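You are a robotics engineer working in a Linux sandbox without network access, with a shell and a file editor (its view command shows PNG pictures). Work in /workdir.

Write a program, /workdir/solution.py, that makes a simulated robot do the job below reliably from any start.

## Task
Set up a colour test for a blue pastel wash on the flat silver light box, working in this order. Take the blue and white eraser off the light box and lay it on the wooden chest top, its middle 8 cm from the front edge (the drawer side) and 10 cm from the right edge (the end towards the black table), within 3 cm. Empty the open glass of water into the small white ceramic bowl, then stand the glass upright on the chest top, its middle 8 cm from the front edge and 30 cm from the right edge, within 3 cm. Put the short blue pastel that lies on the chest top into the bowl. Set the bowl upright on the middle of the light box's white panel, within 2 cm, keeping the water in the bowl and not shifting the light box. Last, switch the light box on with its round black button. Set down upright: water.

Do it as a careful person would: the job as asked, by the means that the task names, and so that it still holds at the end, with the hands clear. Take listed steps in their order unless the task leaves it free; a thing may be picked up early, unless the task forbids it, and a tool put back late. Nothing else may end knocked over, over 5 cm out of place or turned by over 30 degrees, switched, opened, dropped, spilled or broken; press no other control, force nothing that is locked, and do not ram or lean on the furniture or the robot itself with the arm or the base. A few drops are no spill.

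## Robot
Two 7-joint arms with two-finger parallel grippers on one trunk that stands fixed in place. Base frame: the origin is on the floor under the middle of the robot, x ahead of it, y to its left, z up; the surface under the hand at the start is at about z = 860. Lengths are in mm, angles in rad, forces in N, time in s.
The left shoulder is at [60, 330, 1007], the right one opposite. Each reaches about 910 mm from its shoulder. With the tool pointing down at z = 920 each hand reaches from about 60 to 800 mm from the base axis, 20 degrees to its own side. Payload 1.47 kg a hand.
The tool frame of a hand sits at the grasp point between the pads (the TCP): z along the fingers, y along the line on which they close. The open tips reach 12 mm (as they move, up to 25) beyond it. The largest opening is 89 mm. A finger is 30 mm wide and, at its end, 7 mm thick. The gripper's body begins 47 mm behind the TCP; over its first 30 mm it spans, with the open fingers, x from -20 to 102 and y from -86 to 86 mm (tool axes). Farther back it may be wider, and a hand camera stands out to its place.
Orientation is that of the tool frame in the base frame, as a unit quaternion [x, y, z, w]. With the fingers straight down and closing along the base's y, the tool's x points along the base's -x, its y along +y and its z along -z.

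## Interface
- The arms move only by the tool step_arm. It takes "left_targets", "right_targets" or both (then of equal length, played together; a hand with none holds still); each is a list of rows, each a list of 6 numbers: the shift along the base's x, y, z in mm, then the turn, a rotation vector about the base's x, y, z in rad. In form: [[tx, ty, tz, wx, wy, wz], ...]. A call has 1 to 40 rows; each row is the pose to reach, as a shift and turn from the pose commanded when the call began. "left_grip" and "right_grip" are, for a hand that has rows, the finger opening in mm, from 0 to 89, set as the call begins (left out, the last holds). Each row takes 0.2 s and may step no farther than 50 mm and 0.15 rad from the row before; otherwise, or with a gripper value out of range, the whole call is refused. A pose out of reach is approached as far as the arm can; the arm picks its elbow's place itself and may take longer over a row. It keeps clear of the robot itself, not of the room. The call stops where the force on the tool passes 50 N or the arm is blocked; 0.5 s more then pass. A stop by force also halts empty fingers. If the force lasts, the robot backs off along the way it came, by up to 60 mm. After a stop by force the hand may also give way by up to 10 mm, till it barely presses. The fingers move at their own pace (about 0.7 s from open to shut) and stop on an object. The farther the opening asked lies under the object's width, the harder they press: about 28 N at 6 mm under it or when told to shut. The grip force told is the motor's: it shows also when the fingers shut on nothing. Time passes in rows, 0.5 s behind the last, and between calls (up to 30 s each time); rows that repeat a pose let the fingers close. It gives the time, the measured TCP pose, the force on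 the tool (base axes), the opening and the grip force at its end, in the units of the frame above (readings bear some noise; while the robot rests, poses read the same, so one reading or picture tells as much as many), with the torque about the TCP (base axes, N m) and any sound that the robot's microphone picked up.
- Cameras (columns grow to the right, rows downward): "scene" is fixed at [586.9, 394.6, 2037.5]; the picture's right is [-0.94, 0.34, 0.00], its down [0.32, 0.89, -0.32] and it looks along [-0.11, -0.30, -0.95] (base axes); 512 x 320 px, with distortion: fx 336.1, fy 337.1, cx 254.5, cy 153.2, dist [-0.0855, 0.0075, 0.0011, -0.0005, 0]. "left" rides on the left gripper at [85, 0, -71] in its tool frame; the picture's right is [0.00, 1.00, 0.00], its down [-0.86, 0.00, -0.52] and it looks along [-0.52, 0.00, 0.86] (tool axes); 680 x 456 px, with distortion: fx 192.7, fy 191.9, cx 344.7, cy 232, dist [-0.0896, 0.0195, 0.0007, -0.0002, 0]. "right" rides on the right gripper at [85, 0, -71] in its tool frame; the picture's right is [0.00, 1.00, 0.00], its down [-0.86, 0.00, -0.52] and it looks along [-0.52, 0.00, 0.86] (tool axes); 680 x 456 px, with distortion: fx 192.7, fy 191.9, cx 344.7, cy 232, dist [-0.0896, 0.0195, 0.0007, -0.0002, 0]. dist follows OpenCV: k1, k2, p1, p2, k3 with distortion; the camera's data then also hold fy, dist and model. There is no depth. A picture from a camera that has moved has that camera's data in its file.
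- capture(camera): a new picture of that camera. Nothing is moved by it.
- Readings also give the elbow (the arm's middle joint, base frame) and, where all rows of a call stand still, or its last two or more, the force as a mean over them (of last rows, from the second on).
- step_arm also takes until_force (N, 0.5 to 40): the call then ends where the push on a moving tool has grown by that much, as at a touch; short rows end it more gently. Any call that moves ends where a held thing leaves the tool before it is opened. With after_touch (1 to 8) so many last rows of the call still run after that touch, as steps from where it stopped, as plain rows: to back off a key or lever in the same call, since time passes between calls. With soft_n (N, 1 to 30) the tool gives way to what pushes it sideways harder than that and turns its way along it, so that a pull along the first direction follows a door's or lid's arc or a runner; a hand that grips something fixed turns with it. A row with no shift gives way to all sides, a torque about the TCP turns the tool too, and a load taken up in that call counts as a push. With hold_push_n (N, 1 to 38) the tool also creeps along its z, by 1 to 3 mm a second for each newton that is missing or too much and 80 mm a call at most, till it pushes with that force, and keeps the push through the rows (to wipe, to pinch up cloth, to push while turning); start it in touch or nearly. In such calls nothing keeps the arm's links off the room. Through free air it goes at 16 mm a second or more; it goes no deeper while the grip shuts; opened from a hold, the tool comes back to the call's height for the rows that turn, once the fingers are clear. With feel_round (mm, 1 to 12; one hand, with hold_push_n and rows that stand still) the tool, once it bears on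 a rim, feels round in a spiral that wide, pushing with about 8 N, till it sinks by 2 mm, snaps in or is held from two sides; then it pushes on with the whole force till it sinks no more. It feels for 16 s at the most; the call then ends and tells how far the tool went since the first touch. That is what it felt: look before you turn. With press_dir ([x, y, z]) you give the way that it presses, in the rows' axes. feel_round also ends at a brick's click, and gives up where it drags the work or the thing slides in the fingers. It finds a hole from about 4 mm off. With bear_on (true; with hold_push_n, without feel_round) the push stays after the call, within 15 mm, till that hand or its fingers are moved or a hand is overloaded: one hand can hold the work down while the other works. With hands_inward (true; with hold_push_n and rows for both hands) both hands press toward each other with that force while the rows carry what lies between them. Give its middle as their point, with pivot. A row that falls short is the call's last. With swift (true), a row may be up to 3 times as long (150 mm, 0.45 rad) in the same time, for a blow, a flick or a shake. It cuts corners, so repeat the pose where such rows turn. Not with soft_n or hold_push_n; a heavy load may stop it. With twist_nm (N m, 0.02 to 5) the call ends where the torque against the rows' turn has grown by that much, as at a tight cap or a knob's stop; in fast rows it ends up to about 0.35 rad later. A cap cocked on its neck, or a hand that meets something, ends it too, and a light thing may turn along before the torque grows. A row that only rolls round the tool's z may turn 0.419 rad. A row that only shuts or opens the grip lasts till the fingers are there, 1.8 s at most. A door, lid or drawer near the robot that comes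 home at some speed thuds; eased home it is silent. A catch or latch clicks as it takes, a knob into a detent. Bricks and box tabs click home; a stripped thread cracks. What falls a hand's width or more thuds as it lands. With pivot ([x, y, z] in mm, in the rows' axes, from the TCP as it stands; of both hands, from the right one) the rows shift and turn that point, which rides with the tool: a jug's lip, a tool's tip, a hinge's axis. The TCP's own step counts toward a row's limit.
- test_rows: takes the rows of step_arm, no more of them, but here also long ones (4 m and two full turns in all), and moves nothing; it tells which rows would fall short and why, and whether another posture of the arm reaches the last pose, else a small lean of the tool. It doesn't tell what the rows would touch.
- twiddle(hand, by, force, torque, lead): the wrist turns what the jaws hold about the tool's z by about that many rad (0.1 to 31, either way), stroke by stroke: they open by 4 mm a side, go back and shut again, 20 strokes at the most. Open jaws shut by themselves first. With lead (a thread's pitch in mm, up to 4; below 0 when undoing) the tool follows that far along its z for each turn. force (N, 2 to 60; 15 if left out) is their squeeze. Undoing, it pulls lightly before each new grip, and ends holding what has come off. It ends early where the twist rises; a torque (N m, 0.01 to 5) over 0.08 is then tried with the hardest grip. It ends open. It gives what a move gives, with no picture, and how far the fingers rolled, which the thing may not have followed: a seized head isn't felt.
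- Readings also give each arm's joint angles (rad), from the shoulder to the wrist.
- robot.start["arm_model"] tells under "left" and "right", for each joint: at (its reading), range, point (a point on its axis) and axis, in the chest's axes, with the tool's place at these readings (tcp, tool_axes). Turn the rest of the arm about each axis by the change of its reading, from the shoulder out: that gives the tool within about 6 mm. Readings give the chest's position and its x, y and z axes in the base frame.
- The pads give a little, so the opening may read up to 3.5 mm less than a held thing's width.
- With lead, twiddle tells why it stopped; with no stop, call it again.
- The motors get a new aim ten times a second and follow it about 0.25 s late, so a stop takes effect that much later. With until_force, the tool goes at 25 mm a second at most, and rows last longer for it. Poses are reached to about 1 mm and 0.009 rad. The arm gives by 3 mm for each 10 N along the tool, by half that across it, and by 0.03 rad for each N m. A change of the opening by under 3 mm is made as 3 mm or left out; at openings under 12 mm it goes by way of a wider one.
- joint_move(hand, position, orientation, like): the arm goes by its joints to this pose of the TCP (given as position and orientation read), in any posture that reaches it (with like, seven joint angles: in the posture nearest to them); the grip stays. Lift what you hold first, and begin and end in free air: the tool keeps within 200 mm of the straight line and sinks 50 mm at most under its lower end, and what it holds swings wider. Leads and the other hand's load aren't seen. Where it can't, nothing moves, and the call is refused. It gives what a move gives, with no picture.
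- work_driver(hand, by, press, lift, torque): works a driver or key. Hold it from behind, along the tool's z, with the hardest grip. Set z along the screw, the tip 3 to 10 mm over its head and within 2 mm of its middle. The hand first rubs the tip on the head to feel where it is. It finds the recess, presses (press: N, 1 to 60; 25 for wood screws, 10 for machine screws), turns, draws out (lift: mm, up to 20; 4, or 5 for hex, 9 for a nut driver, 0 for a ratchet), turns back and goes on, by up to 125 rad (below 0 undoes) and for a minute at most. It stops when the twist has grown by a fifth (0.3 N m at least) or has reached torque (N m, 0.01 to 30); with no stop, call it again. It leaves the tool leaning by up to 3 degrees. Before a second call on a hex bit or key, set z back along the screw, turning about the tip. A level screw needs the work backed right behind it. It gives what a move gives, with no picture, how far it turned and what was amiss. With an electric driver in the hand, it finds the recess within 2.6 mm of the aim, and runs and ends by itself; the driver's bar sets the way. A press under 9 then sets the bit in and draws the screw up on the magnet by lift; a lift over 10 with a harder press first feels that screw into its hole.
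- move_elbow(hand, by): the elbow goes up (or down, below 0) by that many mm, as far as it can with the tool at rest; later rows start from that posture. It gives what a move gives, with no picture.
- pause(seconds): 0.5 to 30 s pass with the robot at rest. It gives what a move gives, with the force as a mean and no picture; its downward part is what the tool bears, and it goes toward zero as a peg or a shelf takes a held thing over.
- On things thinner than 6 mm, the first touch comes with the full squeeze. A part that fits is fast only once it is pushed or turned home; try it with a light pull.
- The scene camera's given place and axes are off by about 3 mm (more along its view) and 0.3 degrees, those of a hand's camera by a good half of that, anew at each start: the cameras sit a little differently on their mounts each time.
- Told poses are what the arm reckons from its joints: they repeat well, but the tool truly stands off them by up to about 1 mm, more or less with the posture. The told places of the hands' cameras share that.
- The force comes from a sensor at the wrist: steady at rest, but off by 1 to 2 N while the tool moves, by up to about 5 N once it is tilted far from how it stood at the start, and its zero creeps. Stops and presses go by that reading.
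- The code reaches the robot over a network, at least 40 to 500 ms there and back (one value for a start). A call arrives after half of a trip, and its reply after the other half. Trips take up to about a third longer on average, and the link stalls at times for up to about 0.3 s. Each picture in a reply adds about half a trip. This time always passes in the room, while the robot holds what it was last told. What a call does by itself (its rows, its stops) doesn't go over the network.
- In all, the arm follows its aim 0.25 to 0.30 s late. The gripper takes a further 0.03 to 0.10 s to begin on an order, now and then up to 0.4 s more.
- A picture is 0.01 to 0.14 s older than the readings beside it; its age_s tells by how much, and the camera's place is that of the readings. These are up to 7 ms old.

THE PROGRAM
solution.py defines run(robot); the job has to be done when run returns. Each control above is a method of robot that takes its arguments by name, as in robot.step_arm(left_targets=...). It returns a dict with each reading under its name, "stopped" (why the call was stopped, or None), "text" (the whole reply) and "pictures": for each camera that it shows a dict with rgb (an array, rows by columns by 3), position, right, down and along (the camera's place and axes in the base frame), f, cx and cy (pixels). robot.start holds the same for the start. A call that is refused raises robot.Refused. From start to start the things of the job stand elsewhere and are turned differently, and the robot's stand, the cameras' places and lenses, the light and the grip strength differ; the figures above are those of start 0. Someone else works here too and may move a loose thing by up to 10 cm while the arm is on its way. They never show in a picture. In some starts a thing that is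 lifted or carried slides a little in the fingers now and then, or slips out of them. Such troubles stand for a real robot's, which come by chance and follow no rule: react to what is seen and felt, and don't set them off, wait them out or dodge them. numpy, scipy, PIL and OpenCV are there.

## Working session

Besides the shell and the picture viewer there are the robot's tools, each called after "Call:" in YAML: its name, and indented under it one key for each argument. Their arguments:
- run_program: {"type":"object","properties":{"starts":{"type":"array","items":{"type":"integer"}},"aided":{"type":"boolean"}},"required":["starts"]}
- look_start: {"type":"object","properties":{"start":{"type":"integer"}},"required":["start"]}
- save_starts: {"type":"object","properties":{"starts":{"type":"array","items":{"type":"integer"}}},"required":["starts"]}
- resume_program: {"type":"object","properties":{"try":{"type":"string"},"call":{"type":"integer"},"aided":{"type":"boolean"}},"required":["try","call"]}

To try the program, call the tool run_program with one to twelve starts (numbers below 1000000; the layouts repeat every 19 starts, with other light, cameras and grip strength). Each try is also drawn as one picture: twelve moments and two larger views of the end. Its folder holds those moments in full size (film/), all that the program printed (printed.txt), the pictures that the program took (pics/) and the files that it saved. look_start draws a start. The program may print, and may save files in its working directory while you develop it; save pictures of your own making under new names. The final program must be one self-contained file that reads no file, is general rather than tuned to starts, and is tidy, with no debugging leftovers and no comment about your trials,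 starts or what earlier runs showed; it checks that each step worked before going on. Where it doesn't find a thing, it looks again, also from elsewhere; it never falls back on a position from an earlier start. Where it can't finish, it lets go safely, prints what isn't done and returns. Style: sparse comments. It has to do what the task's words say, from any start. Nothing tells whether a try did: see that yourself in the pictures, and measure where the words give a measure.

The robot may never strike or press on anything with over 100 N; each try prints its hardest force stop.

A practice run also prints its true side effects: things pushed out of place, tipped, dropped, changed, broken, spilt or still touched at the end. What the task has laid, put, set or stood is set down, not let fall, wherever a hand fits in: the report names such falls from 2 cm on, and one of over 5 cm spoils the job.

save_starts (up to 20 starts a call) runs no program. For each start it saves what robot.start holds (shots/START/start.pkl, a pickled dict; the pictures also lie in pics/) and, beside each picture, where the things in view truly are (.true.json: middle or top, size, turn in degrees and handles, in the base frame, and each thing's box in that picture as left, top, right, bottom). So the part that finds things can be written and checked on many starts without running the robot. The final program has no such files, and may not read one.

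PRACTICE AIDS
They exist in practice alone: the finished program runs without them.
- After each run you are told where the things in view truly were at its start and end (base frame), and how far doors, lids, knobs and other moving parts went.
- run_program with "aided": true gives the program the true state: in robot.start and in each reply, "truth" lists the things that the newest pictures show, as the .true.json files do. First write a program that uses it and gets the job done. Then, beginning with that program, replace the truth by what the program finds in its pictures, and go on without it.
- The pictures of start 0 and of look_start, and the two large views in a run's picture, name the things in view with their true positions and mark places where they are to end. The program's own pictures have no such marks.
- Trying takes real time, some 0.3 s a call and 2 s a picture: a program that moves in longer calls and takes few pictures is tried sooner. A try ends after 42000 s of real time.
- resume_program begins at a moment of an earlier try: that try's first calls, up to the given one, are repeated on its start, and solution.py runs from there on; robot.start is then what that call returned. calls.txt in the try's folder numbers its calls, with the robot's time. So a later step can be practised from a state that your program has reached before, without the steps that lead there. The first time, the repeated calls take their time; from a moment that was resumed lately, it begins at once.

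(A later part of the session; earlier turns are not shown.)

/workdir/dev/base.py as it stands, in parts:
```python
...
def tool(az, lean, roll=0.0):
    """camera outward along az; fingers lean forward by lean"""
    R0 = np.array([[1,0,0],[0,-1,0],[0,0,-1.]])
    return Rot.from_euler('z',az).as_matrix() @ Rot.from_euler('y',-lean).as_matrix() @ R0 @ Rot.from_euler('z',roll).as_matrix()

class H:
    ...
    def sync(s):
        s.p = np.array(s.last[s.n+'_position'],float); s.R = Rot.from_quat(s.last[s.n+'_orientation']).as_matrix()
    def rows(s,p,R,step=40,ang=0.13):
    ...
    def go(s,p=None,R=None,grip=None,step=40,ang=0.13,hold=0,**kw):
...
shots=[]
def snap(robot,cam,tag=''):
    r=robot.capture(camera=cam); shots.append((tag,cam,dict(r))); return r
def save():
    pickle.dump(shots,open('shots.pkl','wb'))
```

```bash
cd /workdir; head -22 runs/003_start0/printed.txt | sed 's/rerr.* w 88/ w/' | cut -c1-330; cat > dev/mont.py <<'E'
import sys,cv2,numpy as np
def mont(ims,cols,out,labels=None):
    h=max(i.shape[0] for i in ims); w=max(i.shape[1] for i in ims)
    rows=(len(ims)+cols-1)//cols
    M=np.zeros((rows*h,cols*w,3),np.uint8)
    for k,i in enumerate(ims):
        if i.ndim==2: i=np.dstack([i]*3)
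        y,x=k//cols*h,k%cols*w
        M[y:y+i.shape[0],x:x+i.shape[1]]=np.clip(i,0,255)
        cv2.putText(M,str(labels[k] if labels else k),(x+4,y+14),0,0.5,(255,0,0),1)
    cv2.imwrite(out,M[:,:,::-1])
E
cd dev; python3 -c "
from mont import *
import pickle
S=pickle.load(open('../runs/003_start0/shots.pkl','rb'))
ims=[r['pictures'][c]['rgb'] for t,c,r in S]
print(len(ims))
mont([ims[k] for k in (0,1,2,4,5,6,8,9,7)],3,'a.png'); mont([ims[k] for k in (11,12,13,14,16,17)],3,'b.png')
"
```

```text
left t 3.2 cmd [ 360.  300. 1240.] at [359.7, 300.0, 1240.2]  w.7 0.0 q [0.452, -0.431, -0.218, 1.634, -0.094, 1.927, -1.351] stop None 2.7s
left t 6.5 cmd [ 400.  330. 1240.] at [400.3, 330.0, 1239.3]  w.7 0.1 q [0.045, -0.565, -0.024, 1.852, -0.021, 1.555, 0.019] stop None 2.4s
right t 9.7 cmd [ 360. -200. 1240.] at [360.0, -199.5, 1239.7]  w.7 0.0 q [0.705, -0.346, -0.201, 1.571, -0.072, 1.908, -1.08] stop None 2.6s
right t 13.1 cmd [ 480. -120. 1150.] at [479.8, -120.0, 1149.3]  w.7 0.1 q [0.37, -0.384, 0.171, 2.082, -0.248, 0.979, 0.639] stop None 2.6s
taken ['stopped', 'text', 'taken', 'truth', 'pictures']
{'stopped': None, 'text': 'right hand would fall short: row 2, 3, 5 (row 2: the arm is stretched; short by 297.0 mm and 0.0 rad; another posture of the arm reaches the last pose)', 'right hand would fall short': 'row 2, 3, 5 (row 2: the arm is stretched; short by 297.0 mm and 0.0 rad; another posture of the arm reaches the last 
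{'stopped': None, 'text': 'every row is in reach', 'every row is in reach': '', 'pictures': {}}
right t 15.3 cmd [ 420. -236.  960.] at [419.7, -236.0, 960.3]  w.7 0.0 q [0.284, -0.67, 0.01, 2.847, -0.321, 0.463, 0.548] stop None 1.4s
right t 18.1 cmd [ 430. -326. 1000.] at [430.5, -326.6, 999.8]  w.7 0.1 q [0.937, -0.955, -1.037, 2.485, -0.281, 0.995, -1.031] stop None 2.4s
right t 19.4 cmd [ 430. -326.  900.] at [429.9, -326.6, 899.1]  w.7 0.0 q [0.997, -1.112, -1.494, 2.663, -0.321, 0.682, -1.332] stop None 1.2s
right t 21.7 cmd [ 400. -236. 1020.] at [399.8, -235.9, 1019.4]  w.7 0.2 q [0.541, -0.93, -0.335, 2.82, -0.223, 0.637, -0.11] stop None 1.7s
right t 24.3 cmd [ 480.  -15. 1000.] at [479.6, -15.9, 1000.8]  w.7 0.0 q [0.557, -0.148, 0.11, 2.311, -0.272, 0.469, 0.487] stop None 2.3s
right t 27.1 cmd [440. -34. 990.] at [440.7, -33.6, 990.7]  w.7 0.1 q [-0.538, -0.592, 0.962, 2.592, -1.253, -0.335, 1.597] stop None 2.6s
right t 28.3 cmd [440. -34. 940.] at [440.5, -33.7, 939.6]  w.7 0.1 q [-0.817, -0.775, 1.279, 2.691, -0.888, -0.564, 1.421] stop None 1.1s
right t 31.3 cmd [ 400. -150. 1100.] at [399.1, -149.9, 1100.0]  w.7 0.1 q [0.74, -0.319, -0.208, 1.976, -0.061, 1.48, 0.546] stop None 2.8s
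left t 33.4 cmd [ 440.  290. 1000.] at [439.4, 290.3, 999.8]  w.7 0.0 q [0.047, -0.702, 0.08, 2.758, -0.023, 0.55, 0.141] stop None 1.8s
left t 35.3 cmd [ 340.  150. 1000.] at [339.3, 149.4, 999.8]  w.7 0.0 q [0.216, -0.682, 0.361, 2.553, 0.14, 1.065, 0.464] stop None 1.6s
left t 37.4 cmd [ 450.  300. 1150.] at [449.8, 300.4, 1149.8]  w.7 0.0 q [0.051, -0.258, 0.021, 1.782, 0.005, 1.616, 0.07] stop None 1.8s
left t 41.2 cmd [ 450.  170. 1050.] at [450.6, 170.3, 1049.8]  w.7 0.1 q [0.895, -0.162, -1.07, 2.353, 1.223, 1.501, -2.267] stop None 3.3s
right t 43.6 cmd [ 450.  -10. 1050.] at [450.4, -11.1, 1051.1]  w.7 0.1 q [0.789, 0.086, -0.108, 1.696, 0.009, 1.36, 0.679] stop None 2.1s
right t 47.8 cmd [ 450.  -10. 1050.] at [449.5, -9.5, 1050.2]  w.7 0.1 q [0.712, 0.086, -0.024, 1.7, 0.002, 1.354, -0.88] stop None 3.8s
right t 51.2 cmd [ 450.  -10. 1050.] at [449.7, -10.4, 1050.2]  w.7 0.2 q [0.737, 0.084, -0.052, 1.702, 0.005, 1.354, 0.682] stop None 2.9s
18
```

View /workdir/dev/a.png

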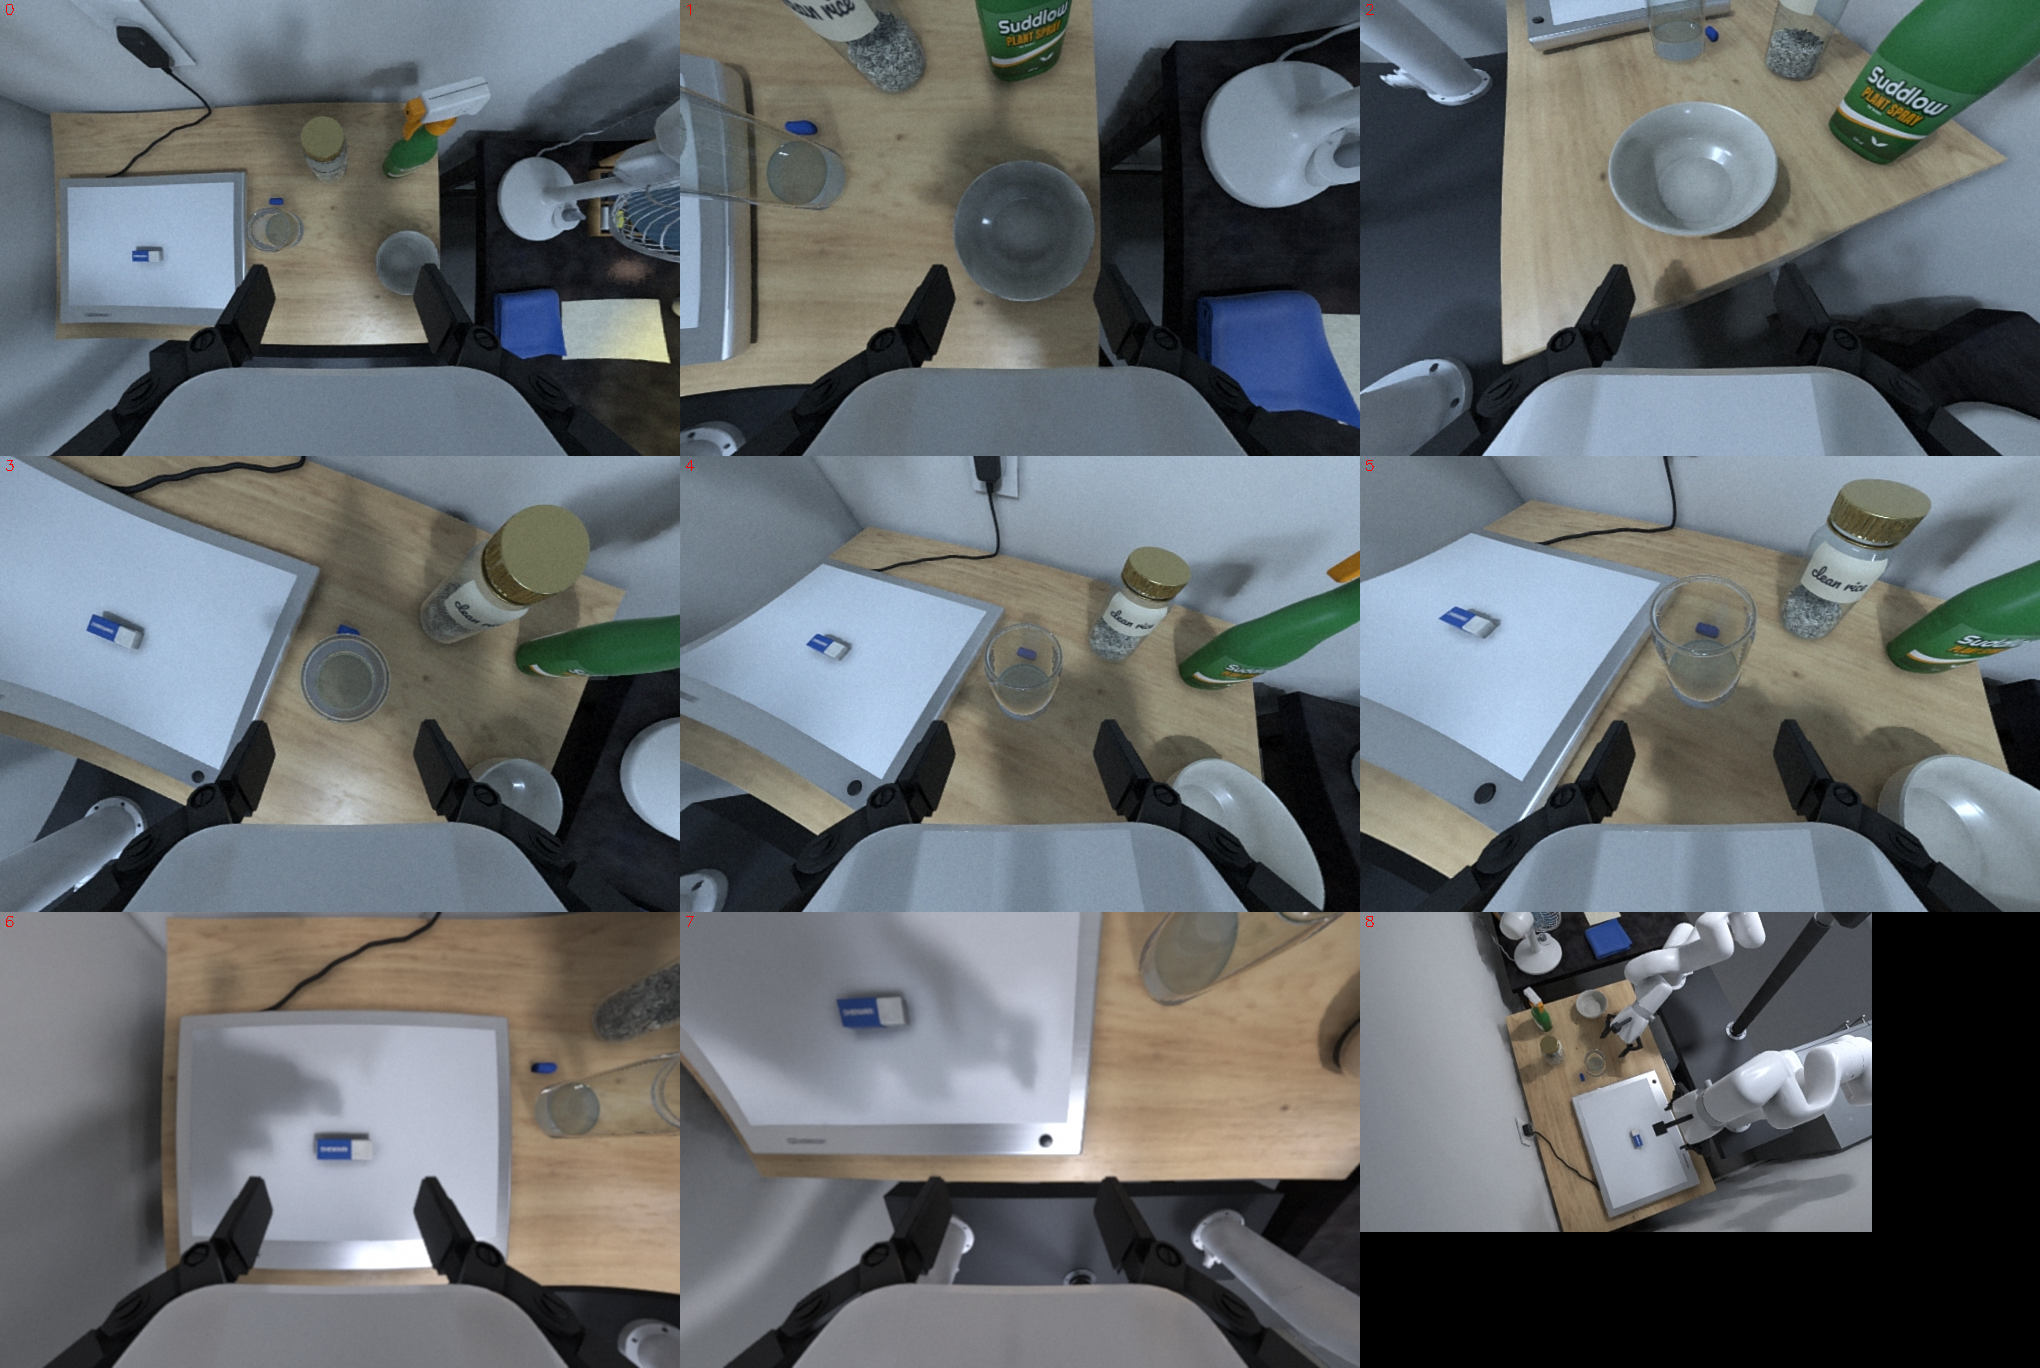

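View /workdir/dev/b.png

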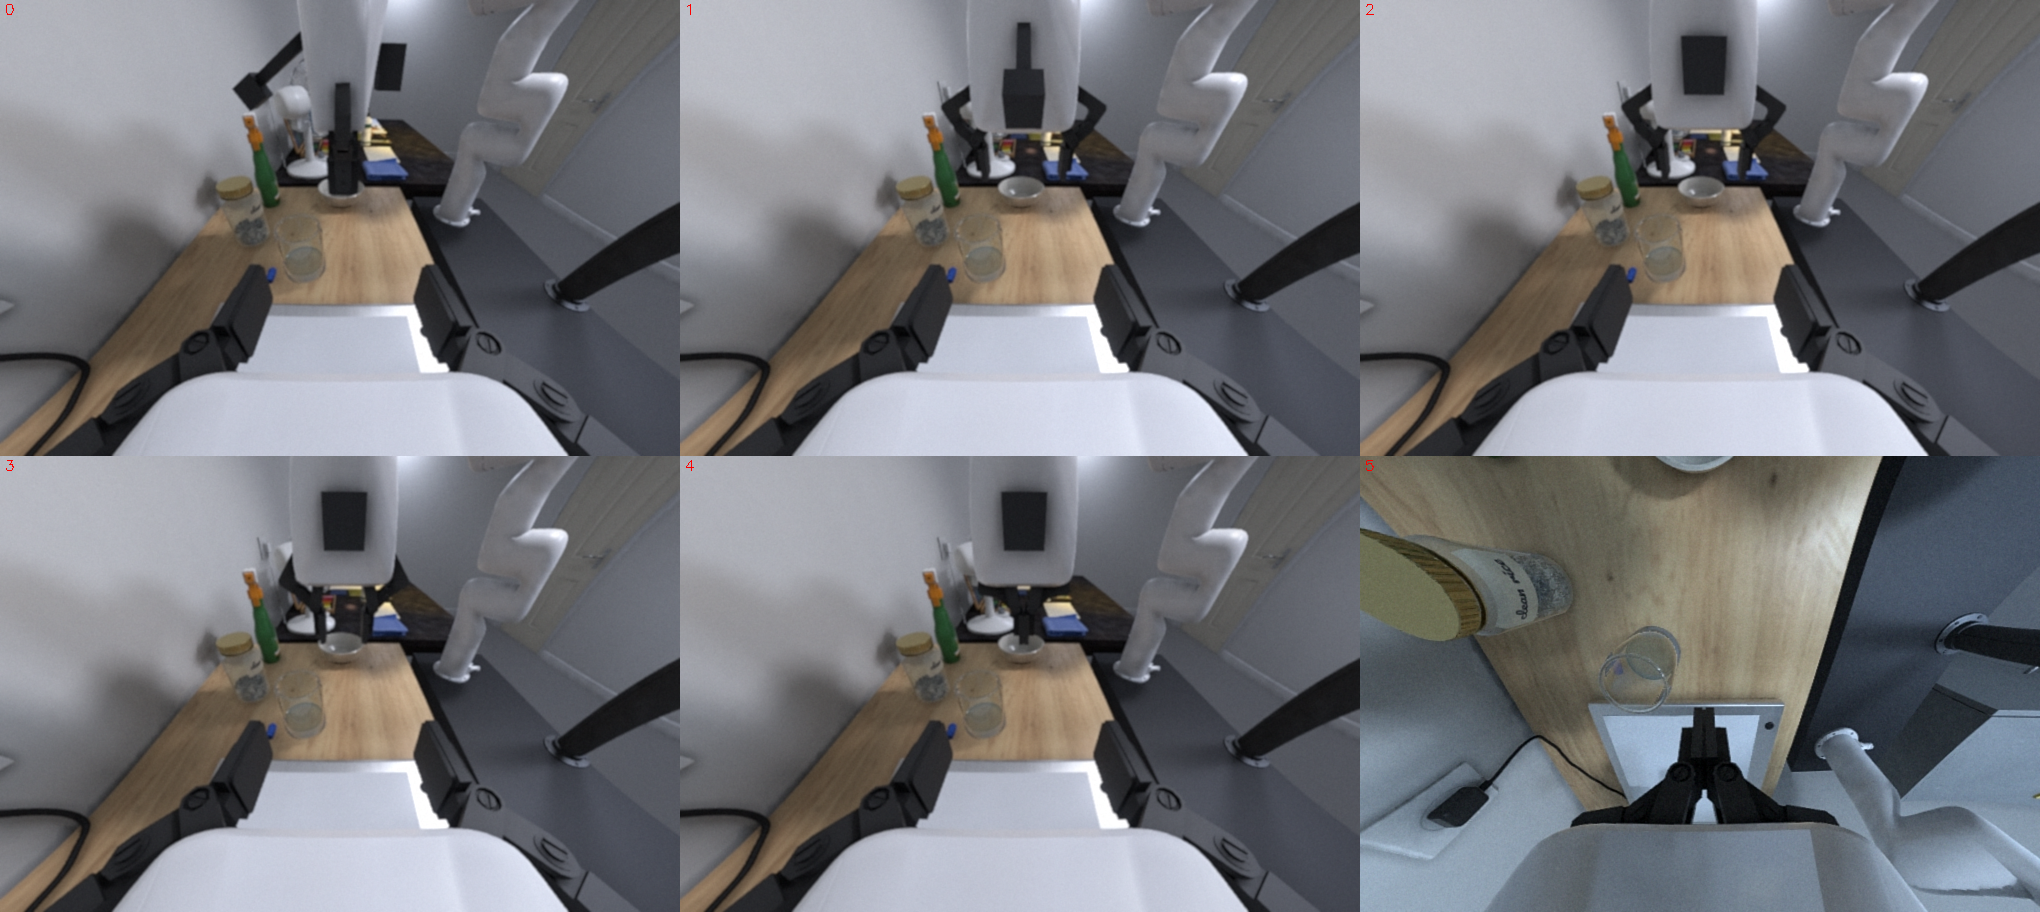

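```bash
cd /workdir/dev; cat > cam.py <<'E'
import numpy as np, cv2
def project(pic,P):
    d=np.asarray(P,float)-pic['position']
    z=np.maximum(d@pic['along'],1e-3); x=d@pic['right']/z; y=d@pic['down']/z
    k1,k2,p1,p2,k3=pic['dist']; r=x*x+y*y; g=1+r*(k1+r*(k2+r*k3))
    return np.stack([pic['cx']+pic['f']*(x*g+2*p1*x*y+p2*(r+2*x*x)),pic['cy']+pic['fy']*(y*g+p1*(r+2*y*y)+2*p2*x*y)],-1)
def plane(pic,o,u,v,ur,vr,s=0.3,grid=20):
    a,b=np.meshgrid(np.arange(ur[0],ur[1],s),np.arange(vr[0],vr[1],s))
    P=np.array(o)+a[...,None]*np.array(u)+b[...,None]*np.array(v)
    m=project(pic,P).astype(np.float32)
    im=cv2.remap(pic['rgb'],m[...,0],m[...,1],cv2.INTER_CUBIC)
    if grid:
        for g in range(-2000,2000,grid):
            if ur[0]<g<ur[1]: x=int((g-ur[0])/s); im[::3,x]=(255,0,0); cv2.putText(im,str(g),(x-12,im.shape[0]-4),0,0.38,(255,255,0),1)
            if vr[0]<g<vr[1]: y=int((g-vr[0])/s); im[y,::3]=(255,0,0); cv2.putText(im,str(g),(0,y),0,0.38,(255,255,0),1)
    return im
E
python3 -c "
from mont import *
from cam import *
import pickle
S=pickle.load(open('../runs/003_start0/shots.pkl','rb'))
P=[r['pictures'][c] for t,c,r in S]
g=lambda i:(255*(i/255.)**0.6).astype(np.uint8)
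mont([g(plane(P[k],[450,-10,1050],[1,0,0],[0,0,-1],(-100,120),(-170,40),0.45)) for k in (11,13,14,16)],4,'a.png')
"
```

```text
(no output)
```

View /workdir/dev/a.png

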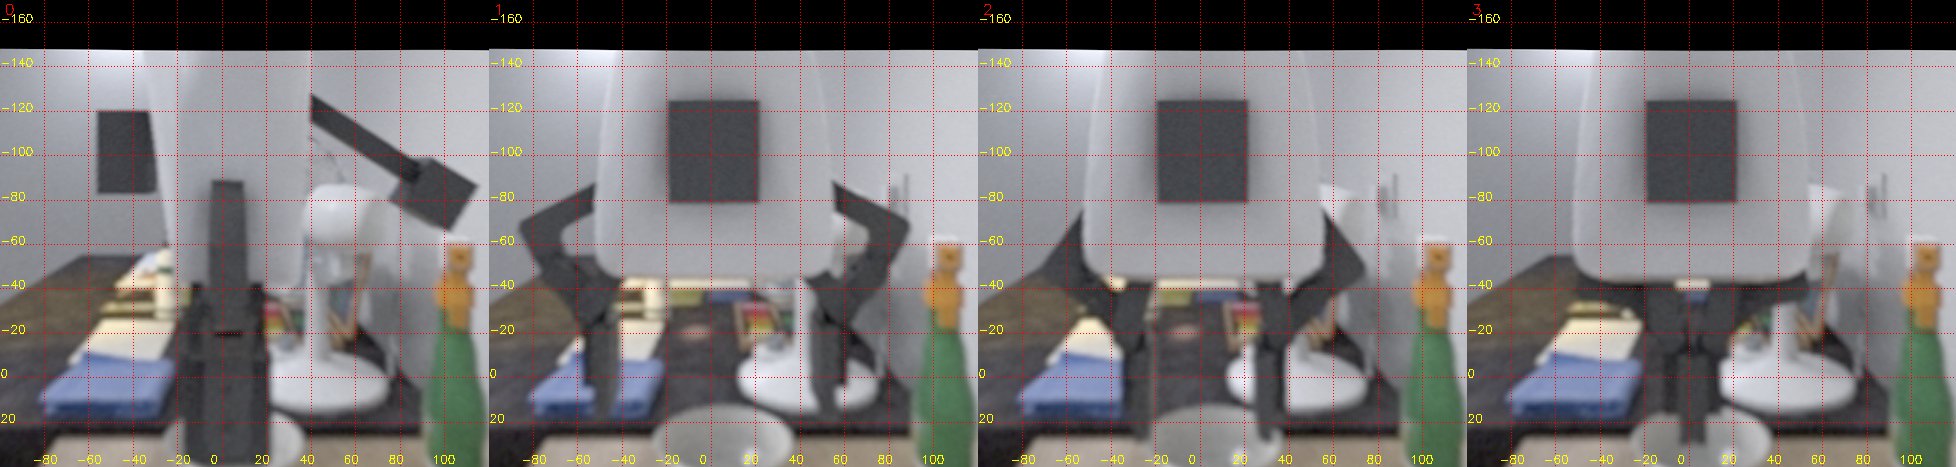

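```bash
cd /workdir; cat dev/base.py > solution.py; cat >> solution.py <<'E'
def run(robot):
    L,Rr=H(robot,'left'),H(robot,'right')
    Rr.go([360,-300,1290],tool(np.pi/2,0))
    Rr.go([330,-420,1330],tool(0,0.54)); snap(robot,'right')
    Rr.go([420,-280,1330],tool(0,0.54)); snap(robot,'right')
    Rr.go([250,-520,1250],tool(-0.5,0.2)); snap(robot,'right')
    b=np.array([457,-236,0.]); az=-0.96; d=np.array([np.cos(az),np.sin(az),0])
    L.go(b-85*d+[0,0,1050],tool(az,0.8,2.7))
    L.go(b-85*d+[0,0,903],tool(az,0.85,2.7)); snap(robot,'left'); snap(robot,'scene')
    L.go(b-85*d+[0,0,1050],tool(az,0.8,2.7))
    L.go(b+[0,0,1000],tool(az,0,0))
    L.go(b+[0,0,920],grip=0)
    L.go(b+[0,0,880],step=2,until_force=3)
    print(robot.pause(seconds=0.5)['text'])
    L.go(b+[0,0,960])
    L.go([400,-100,960]); L.go([400,-100,900])
    L.go([400,-100,875],step=2,until_force=3)
    print(robot.pause(seconds=0.5)['text'])
    L.go([400,-100,1000])
    save()
E
```

```text
(no output)
```

Call:
run_program:
  starts: [0]
  aided: true

```text
start 0: the program ran to its end; ended at 37 s after 22 calls; force stops 0; side effects: none; picture: runs/004_start0/film.png
truly, at the start (base frame, mm): eraser middle [469.0, 290.0, 888.0], turned -90.0 degrees; chest top top [534.0, 110.0, 860.0], turned -90.0 degrees; water jar middle [520.0, 0.0, 910.0], turned -90.0 degrees; small bowl middle [457.0, -236.0, 883.0], turned 45.0 degrees; cobalt pastel middle [579.0, 19.0, 866.0], turned 90.0 degrees; light box top top [489.0, 290.0, 882.0], turned -90.0 degrees; light box power button middle [340.0, 125.0, 882.0], slid to -0.0 (shut 0.0, open 2.0); light box middle [480.0, 290.0, 871.0], turned -90.0 degrees; plant sprayer trigger middle [640.0, -201.0, 1040.0], turned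 to -0.0 degrees (shut 0.0, open 20.0); jar lid middle [650.0, -90.0, 984.0], turned -90.0 degrees; plant sprayer middle [650.0, -230.0, 972.0], turned -70.0 degrees; rice jar middle [650.0, -90.0, 924.0], turned -90.0 degrees
truly, at the end (base frame, mm): eraser middle [469.0, 290.0, 888.0], turned -90.0 degrees; chest top top [534.0, 110.0, 860.0], turned -90.0 degrees; water jar middle [520.0, 0.0, 910.0], turned -90.0 degrees; small bowl middle [457.0, -236.0, 883.0], turned 45.0 degrees; cobalt pastel middle [579.0, 19.0, 866.0], turned 90.0 degrees; light box top top [489.0, 290.0, 882.0], turned -90.0 degrees; light box middle [480.0, 290.0, 871.0], turned -90.0 degrees; jar lid middle [650.0, -90.0, 984.0], turned -90.0 degrees; plant sprayer trigger middle [640.0, -201.0, 1040.0], turned to -0.0 degrees (shut 0.0, open 20.0); rice jar middle [650.0, -90.0, 924.0], turned -90.0 degrees; plant sprayer middle [650.0, -230.0, 972.0], turned -70.0 degrees; top chest drawer middle [467.0, 110.0, 756.0], slid to 0.0 (shut 0.0, open 413.0); desk fan vanes middle [570.0, -632.0, 1065.0], turned to 0.0 degrees (shut 0.0, open 180.0); second chest drawer middle [467.0, 110.0, 628.0], slid to 0.0 (shut 0.0, open 413.0); microfibre cloth middle [280.0, -577.0, 811.0], its own corners [[198.0, -499.0, 803.0], [196.0, -509.0, 809.0], [184.0, -515.0, 812.0], [205.0, -498.0, 820.0]], 27% lying open
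truly, parts that move: light box power button slides from 0 (shut) to 2 (open) mm: -0 at the start, -0 to -0 on the way, -0 at the end; plant sprayer trigger turns from 0 (shut) to 20 (open) degrees: -0 at the start, -0 to -0 on the way, -0 at the end; desk fan vanes turns from 0 (shut) to 180 (open) degrees: 0 at the start, 0 to 0 on the way, 0 at the end; top chest drawer slides from 0 (shut) to 413 (open) mm: 0 at the start, 0 to 0 on the way, 0 at the end; second chest drawer slides from 0 (shut) to 413 (open) mm: 0 at the start, 0 to 0 on the way, 0 at the end; desk fan speed dial turns from 0 (shut) to 120 (open) degrees: 0 at the start, 0 to 0 on the way, 0 at the end; third chest drawer slides from 0 (shut) to 413 (open) mm: 0 at the start, 0 to 0 on the way, 0 at the end
bow: [199.1, 112.1, 1154.9]
right_position: [250.6, -519.8, 1249.7]
right_orientation: [0.964, -0.244, 0.098, 0.025]
right_wrist_force: [0.3, -0.1, 0.0]
right_mean force: [0.32, -0.08, -0.01]
right_moment: [0.01, 0.06, -0.02]
right_gripper_width: 88.7
right_gripper_force: 0.1
right_joint angles: [-0.077, -0.74, -0.325, 1.813, -0.255, 1.829, 0.063]
right_elbow: [-101.9, -333.9, 1256.9]
chest position: [0.1, 0.1, 1007.0]
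chest axes: [[1.0, 0.0, 0.0], [0.0, 1.0, 0.0], [0.0, 0.0, 1.0]]
left t 29.7 cmd [ 457. -236.  960.] at [456.7, -235.6, 959.5] rerr [-0.003 -0.001  0.002] F [-0.2, 0.1, -0.4] M [-0.01, -0.03, 0.0] w 0.0 21.7 q [1.009, 0.899, -0.056, 0.738, -0.031, 1.48, -0.154] stop None 1.3s
left t 31.2 cmd [ 400. -100.  960.] at [400.0, -99.2, 960.2] rerr [-0.005  0.003 -0.   ] F [0.3, 0.2, 0.2] M [-0.02, 0.05, 0.0] w 0.0 21.8 q [0.981, 0.243, -0.059, 1.766, -0.061, 1.105, -0.18] stop None 1.5s
left t 32.2 cmd [ 400. -100.  900.] at [400.2, -99.8, 900.2] rerr [-0.001  0.006  0.   ] F [-0.3, -0.1, 0.0] M [0.01, -0.04, 0.0] w 0.0 22.0 q [0.972, 0.305, -0.051, 1.857, -0.066, 0.956, -0.169] stop None 1.1s
left t 34.9 cmd [ 400. -100.  875.] at [400.1, -99.9, 884.9] rerr [-0.001  0.006  0.   ] F [-0.1, 0.2, 0.7] M [0.02, 0.01, 0.0] w 0.0 22.2 q [0.969, 0.325, -0.049, 1.874, -0.068, 0.918, -0.166] stop stopped in row 10 (left hand): the force on the tool changed by as much as was asked; the commanded pose now lies on the row's line, as far along as the tool got 2.5s
t: 35.9
left_position: [400.2, -100.0, 884.9]
left_orientation: [0.844, -0.535, 0.025, -0.028]
left_wrist_force: [-0.1, 0.0, 0.3]
left_mean force: [-0.1, 0.1, 0.41]
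left_moment: [0.0, -0.01, 0.0]
left_gripper_width: 0.0
left_gripper_force: 21.9
left_joint angles: [0.97, 0.325, -0.049, 1.876, -0.068, 0.916, -0.166]
left_elbow: [143.1, 213.0, 1268.2]
right_position: [250.6, -519.8, 1249.7]
right_orientation: [0.964, -0.244, 0.098, 0.025]
right_wrist_force: [0.2, 0.0, -0.1]
right_mean force: [0.26, -0.1, -0.07]
right_moment: [0.01, 0.05, 0.0]
right_gripper_width: 88.7
right_gripper_force: 0.1
right_joint angles: [-0.077, -0.74, -0.325, 1.813, -0.255, 1.829, 0.061]
right_elbow: [-101.9, -333.9, 1256.9]
chest position: [0.1, 0.1, 1007.0]
chest axes: [[1.0, 0.0, 0.0], [0.0, 1.0, 0.0], [0.0, 0.0, 1.0]]
left t 37.2 cmd [ 400. -100. 1000.] at [399.9, -99.8, 1000.3] rerr [-0.001 -0.002 -0.   ] F [0.0, -0.1, -0.1] M [0.01, 0.0, 0.0] w 0.0 21.5 q [0.956, 0.222, -0.03, 1.676, -0.066, 1.216, -0.182] stop None 1.3s
```

```bash
cd /workdir; grep -E '^(left|right) t|^ ' runs/004_start0/printed.txt | head -12 | sed 's/rerr.* w / w/' | cut -c1-250; cd dev; python3 -c "
from mont import *
from cam import *
import pickle
S=pickle.load(open('../runs/004_start0/shots.pkl','rb'))
P=[r['pictures'][c] for t,c,r in S]
T={t['name']:t for _,_,r in S for t in r['truth']}
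for n,t in T.items():
    if 'fan' in n or 'table' in n: print(t)
g=lambda i:(255*(i/255.)**0.8).astype(np.uint8)
az=-0.96
mont([P[0]['rgb'],P[2]['rgb'],P[3]['rgb'],g(plane(P[3],[457,-236,860],[-np.sin(az),np.cos(az),0],[0,0,-1],(-70,70),(-70,20),0.21,10))],2,'a.png')
print(P[3]['position'])
"
```

```text
right t 3.2 cmd [ 360. -300. 1290.] at [359.6, -300.4, 1290.2]  w88.7 0.1 q [0.628, -0.332, -0.34, 1.363, -0.122, 2.086, -1.321] stop None 3.0s
right t 6.5 cmd [ 330. -420. 1330.] at [329.9, -419.6, 1329.7]  w88.7 0.0 q [0.119, -0.768, -0.223, 1.747, -0.11, 1.606, -0.12] stop None 2.8s
right t 8.2 cmd [ 420. -280. 1330.] at [420.3, -279.6, 1330.9]  w88.7 0.0 q [0.12, -0.531, 0.045, 1.656, -0.063, 1.482, 0.152] stop None 1.5s
right t 11.4 cmd [ 250. -520. 1250.] at [250.6, -519.8, 1249.7]  w88.7 0.1 q [-0.077, -0.74, -0.325, 1.813, -0.255, 1.829, 0.063] stop None 2.6s
left t 14.2 cmd [ 408.3 -166.4 1050. ] at [409.0, -165.9, 1050.9]  w88.7 0.0 q [1.03, -0.005, -0.072, 2.18, 0.024, 0.169, -2.726] stop None 2.5s
left t 15.6 cmd [ 408.3 -166.4  903. ] at [408.3, -166.5, 904.3]  w88.7 0.1 q [0.942, 0.302, 0.021, 2.335, 0.019, -0.351, -2.719] stop None 1.4s
left t 17.4 cmd [ 408.3 -166.4 1050. ] at [407.6, -165.9, 1050.0]  w88.7 0.0 q [0.984, -0.007, -0.024, 2.19, -0.003, 0.155, -2.695] stop None 1.5s
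left t 22.2 cmd [ 457. -236. 1000.] at [453.9, -230.3, 1003.0]  w88.7 0.1 q [1.002, 1.0, -0.073, 0.428, -0.009, 1.689, -0.168] stop None 4.5s
    {'left hand out of reach, approached as far as the arm can': 'row 21 (row 21: the arm is stretched; short by 3.0 mm and 0.07 rad)'}
left t 23.6 cmd [ 457. -236.  920.] at [456.2, -235.7, 919.5]  w0.0 21.8 q [1.018, 0.869, -0.066, 0.902, -0.026, 1.347, -0.148] stop None 1.4s
left t 27.5 cmd [ 457. -236.  880.] at [456.2, -236.3, 891.8]  w0.0 22.0 q [1.018, 0.874, -0.063, 0.972, -0.028, 1.271, -0.143] stop stopped in row 17 (left hand): the force on the tool changed by as much as was asked; the commanded pose now lies on 
left t 29.7 cmd [ 457. -236.  960.] at [456.7, -235.6, 959.5]  w0.0 21.7 q [1.009, 0.899, -0.056, 0.738, -0.031, 1.48, -0.154] stop None 1.3s
{'name': 'desk fan vanes', 'centre': [570.0, -632.0, 1065.0], 'moves': 'turns', 'axis': [0.67, 0.74, 0.0], 'pivot': [588.0, -612.0, 1065.0], 'now': 0.0, 'shut_open': [0.0, 180.0]}
[ 319.3 -101.5  891.4]
```

View /workdir/dev/a.png

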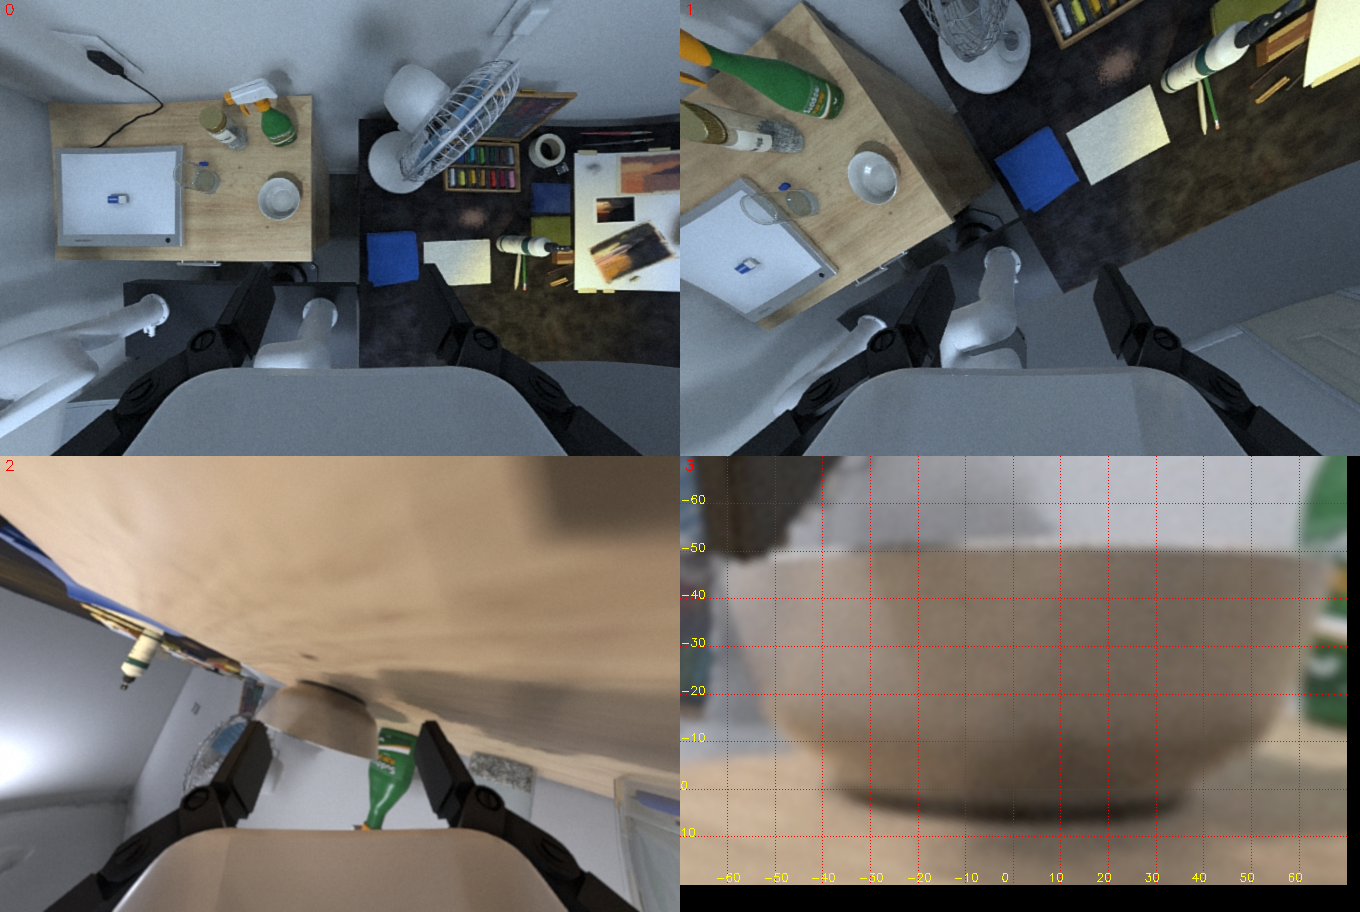

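```bash
cd /workdir; cat dev/base.py > solution.py; cat >> solution.py <<'E'
def tr(r,*names):
    for t in r['truth']:
        if t['name'] in names: print('    TRUE',{k:v for k,v in t.items() if k not in('box','size')})
def run(robot):
    L,Rr=H(robot,'left'),H(robot,'right')
    Rr.go([300,-330,1200],tool(np.pi/2,0))
    Rr.go([300,-400,1080],tool(0.9,1.0))
    L.go([440,290,1100],tool(-np.pi/2,0),grip=50)
    L.go([469,290,930]); L.go([469,290,907.5],step=8)
    L.go(grip=14); L.go([469,290,1050]); 
    L.go([350,-220,1020]); L.go([350,-220,900]); L.go([350,-220,880],step=2,until_force=3)
    L.go(grip=45); L.go([350,-220,1050])
    tr(snap(robot,'scene'),'eraser')
    az=-0.8; lean=np.radians(55); R=tool(az,lean); g=np.array([520,0,938.])
    L.go(g-60*R[:,2]+[0,0,60],R,grip=89); L.go(g-60*R[:,2]); snap(robot,'left')
    L.go(g,step=5,until_force=4); snap(robot,'left')
    L.go(grip=60,hold=2)
    L.go(g+[0,0,70],step=12,hold=3); tr(snap(robot,'left'),'water jar')
    u=R.T@[0,0,1]; b=np.array([457,-236,906.])
    def pose(phi):
        Q=tool(az,lean,phi); a=Q@u; th=np.arccos(a[2]); h=a*[1,1,0]/np.sin(th)
        dn=h*np.cos(th)-np.array([0,0,np.sin(th)])
        lip=b-12*h+[0,0,np.interp(np.degrees(th),[0,30,60,90,110],[125,100,45,22,22])]
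        return lip-37*dn-22*a,Q,th
    p,Q,_=pose(0.1); L.go(L.p*[1,1,0]+[0,0,p[2]],step=15); L.go(p,Q,step=20)
    for ph in np.arange(0.3,3.0,0.2):
        p,Q,th=pose(-ph if 0 else ph); print('tilt',np.degrees(th)); r=L.go(p,Q,step=8,ang=0.04,hold=2)
        print('   mean',r.get('left_mean force'))
        if 1.2<ph<2.3: tr(snap(robot,'right'),'water jar','small bowl'); snap(robot,'left')
    snap(robot,'right');snap(robot,'left')
    for ph in np.arange(2.5,0,-0.4):
        p,Q,th=pose(ph); L.go(p,Q)
    R=tool(-1.2,lean)
    L.go([350,-20,1000],R,hold=2); L.go([350,-20,948],step=15); L.go([350,-20,930],step=2,until_force=3)
    L.go(grip=89); L.go(L.p-70*R[:,2],step=15); tr(snap(robot,'left'),'water jar','small bowl')
    L.go(L.p+[0,0,80]); L.go([579,19,1050],tool(np.pi/2,0),grip=40); L.go([579,19,900]); L.go([579,19,887],step=5); L.go(grip=8); snap(robot,'left')
    L.go([579,19,1050]); L.go([457,-236,1020],tool(-0.9,0.2)); snap(robot,'left'); L.go([457,-236,915]); L.go([457,-236,885],step=2,until_force=2)
    L.go(grip=28); L.go([457,-236,980],step=15); tr(snap(robot,'left'),'cobalt pastel','small bowl')
    az=-1.0; d=np.array([np.cos(az),np.sin(az),0]); R=tool(az,0.3,np.pi/2)
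    g=b-56.5*d-2*R[:,2]
    L.go(g-50*R[:,2],R,grip=30); snap(robot,'left'); L.go(g,step=5,until_force=4); snap(robot,'left')
    L.go(grip=0,hold=3); tr(snap(robot,'right'),'small bowl')
    L.go(g+[0,0,10],step=3,hold=3); tr(snap(robot,'right'),'small bowl')
    L.go(g+[0,0,45],step=8,hold=3); tr(snap(robot,'left'),'small bowl')
    t=np.array([489,290,928.]); az=-0.6; d=np.array([np.cos(az),np.sin(az),0]); R=tool(az,0.3,np.pi/2); g=t-56.5*d-2*R[:,2]
    L.go(g+[0,0,23],R,step=15,hold=2); tr(snap(robot,'left'),'small bowl')
    L.go(g-[0,0,10],step=2,until_force=5); L.go(grip=30,hold=2); L.go(L.p-60*R[:,2],step=12)
    L.go([400,200,1050],tool(0,0),grip=0);tr(snap(robot,'left'),'small bowl','cobalt pastel')
    L.go([340,125,1000]);L.go([340,125,920]); L.go([340,125,900],step=2,until_force=8); print(L.last['text']); L.go([340,125,1050]); tr(snap(robot,'left'),'light box','light box power button'); snap(robot,'scene')
    save()
E
```

```text
(no output)
```

Call:
run_program:
  starts: [0]
  aided: true

```text
start 0: the program crashed; ended at 49 s after 35 calls; force stops 0; side effects: water jar is still touched; picture: runs/005_start0/film.png
truly, at the start (base frame, mm): eraser middle [469.0, 290.0, 888.0], turned -90.0 degrees; chest top top [534.0, 110.0, 860.0], turned -90.0 degrees; water jar middle [520.0, 0.0, 910.0], turned -90.0 degrees; small bowl middle [457.0, -236.0, 883.0], turned 45.0 degrees; cobalt pastel middle [579.0, 19.0, 866.0], turned 90.0 degrees; light box top top [489.0, 290.0, 882.0], turned -90.0 degrees; light box power button middle [340.0, 125.0, 882.0], slid to -0.0 (shut 0.0, open 2.0); light box middle [480.0, 290.0, 871.0], turned -90.0 degrees; plant sprayer trigger middle [640.0, -201.0, 1040.0], turned to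 -0.0 degrees (shut 0.0, open 20.0); jar lid middle [650.0, -90.0, 984.0], turned -90.0 degrees; plant sprayer middle [650.0, -230.0, 972.0], turned -70.0 degrees; rice jar middle [650.0, -90.0, 924.0], turned -90.0 degrees
truly, at the end (base frame, mm): eraser middle [351.0, -220.0, 866.0], turned -90.0 degrees; chest top top [534.0, 110.0, 860.0], turned -90.0 degrees; water jar middle [508.0, -138.0, 979.0], turned -95.0 degrees; small bowl middle [457.0, -236.0, 883.0], turned 45.0 degrees; cobalt pastel middle [579.0, 19.0, 866.0], turned 90.0 degrees; light box top top [489.0, 290.0, 882.0], turned -90.0 degrees; light box middle [480.0, 290.0, 871.0], turned -90.0 degrees; plant sprayer trigger middle [640.0, -201.0, 1040.0], turned to -0.0 degrees (shut 0.0, open 20.0); jar lid middle [650.0, -90.0, 984.0], turned -90.0 degrees; rice jar middle [650.0, -90.0, 924.0], turned -90.0 degrees; plant sprayer middle [650.0, -230.0, 972.0], turned -70.0 degrees; microfibre cloth middle [280.0, -577.0, 811.0], its own corners [[198.0, -499.0, 803.0], [196.0, -509.0, 809.0], [184.0, -515.0, 812.0], [205.0, -498.0, 820.0]], 27% lying open; top chest drawer middle [467.0, 110.0, 756.0], slid to 0.0 (shut 0.0, open 413.0); desk fan vanes middle [570.0, -632.0, 1065.0], turned to 0.0 degrees (shut 0.0, open 180.0); desk fan middle [598.0, -601.0, 999.0], turned -42.0 degrees; light box plug middle [798.0, 170.0, 1000.0], turned -90.0 degrees
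truly, parts that move: light box power button slides from 0 (shut) to 2 (open) mm: -0 at the start, -0 to -0 on the way, -0 at the end; plant sprayer trigger turns from 0 (shut) to 20 (open) degrees: -0 at the start, -0 to -0 on the way, -0 at the end; desk fan vanes turns from 0 (shut) to 180 (open) degrees: 0 at the start, 0 to 0 on the way, 0 at the end; desk fan speed dial turns from 0 (shut) to 120 (open) degrees: 0 at the start, 0 to 0 on the way, 0 at the end; top chest drawer slides from 0 (shut) to 413 (open) mm: 0 at the start, 0 to 0 on the way, 0 at the end; second chest drawer slides from 0 (shut) to 413 (open) mm: 0 at the start, 0 to 0 on the way, 0 at the end
07.1] rerr [-0.573  0.585  0.565] F [0.3, -1.2, -2.2] M [0.13, 0.06, 0.06] w 73.7 27.8 q [3.056, -0.892, -1.618, 1.857, 1.264, -0.883, -1.909] stop None 1.7s
    {'left hand out of reach, approached as far as the arm can': 'row 2 (row 2: joint 1 at its end (1 is at the shoulder); short by 6.0 mm and 0.07 rad)'}
   mean None
tilt 59.437075203539294
left t 47.7 cmd [ 503.6 -218.5  972.7] at [503.8, -139.5, 1006.5] rerr [-0.674  0.7    0.674] F [0.5, -1.4, -2.4] M [0.13, 0.05, 0.07] w 73.7 28.3 q [3.058, -0.89, -1.621, 1.848, 1.278, -0.878, -1.936] stop None 1.4s
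    {'left hand out of reach, approached as far as the arm can': 'row 2 (row 2: joint 1 at its end (1 is at the shoulder); short by 6.0 mm and 0.07 rad)'}
   mean None
    TRUE {'name': 'water jar', 'centre': [506.0, -138.0, 980.0], 'yaw': -94.0, 'tilt': 5, 'foot_top_z': [925.0, 1034.0]}
    TRUE {'name': 'small bowl', 'centre': [457.0, -236.0, 883.0], 'yaw': 45.0, 'tilt': 0, 'foot_top_z': [860.0, 906.0]}
tilt 67.88571195271535
left t 49.0 cmd [ 501.5 -223.2  971. ] at [504.5, -140.2, 1006.1] rerr [-0.77   0.79   0.765] F [0.6, -1.5, -2.4] M [0.12, 0.06, 0.07] w 73.7 28.2 q [3.06, -0.883, -1.63, 1.854, 1.267, -0.871, -1.958] stop None 1.9s
    {'left hand out of reach, approached as far as the arm can': 'row 2 (row 2: joint 1 at its end (1 is at the shoulder); short by 5.0 mm and 0.035 rad)'}
   mean None
    TRUE {'name': 'water jar', 'centre': [508.0, -138.0, 979.0], 'yaw': -95.0, 'tilt': 7, 'foot_top_z': [923.0, 1035.0]}
    TRUE {'name': 'small bowl', 'centre': [457.0, -236.0, 883.0], 'yaw': 45.0, 'tilt': 0, 'foot_top_z': [860.0, 906.0]}
tilt 75.96385398256936
Traceback (most recent call last):
  File "solution.py", line 66, in run
    p,Q,th=pose(-ph if 0 else ph); print('tilt',np.degrees(th)); r=L.go(p,Q,step=8,ang=0.04,hold=2)
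                                                                   ~~~~^^^^^^^^^^^^^^^^^^^^^^^^^^^^
  File "solution.py", line 27, in go
    s.last = r = s.r.step_arm(**a,**kw)
                 ~~~~~~~~~~~~^^^^^^^^^^
Refused: the rows must be a list of 1 to 40 entries
```

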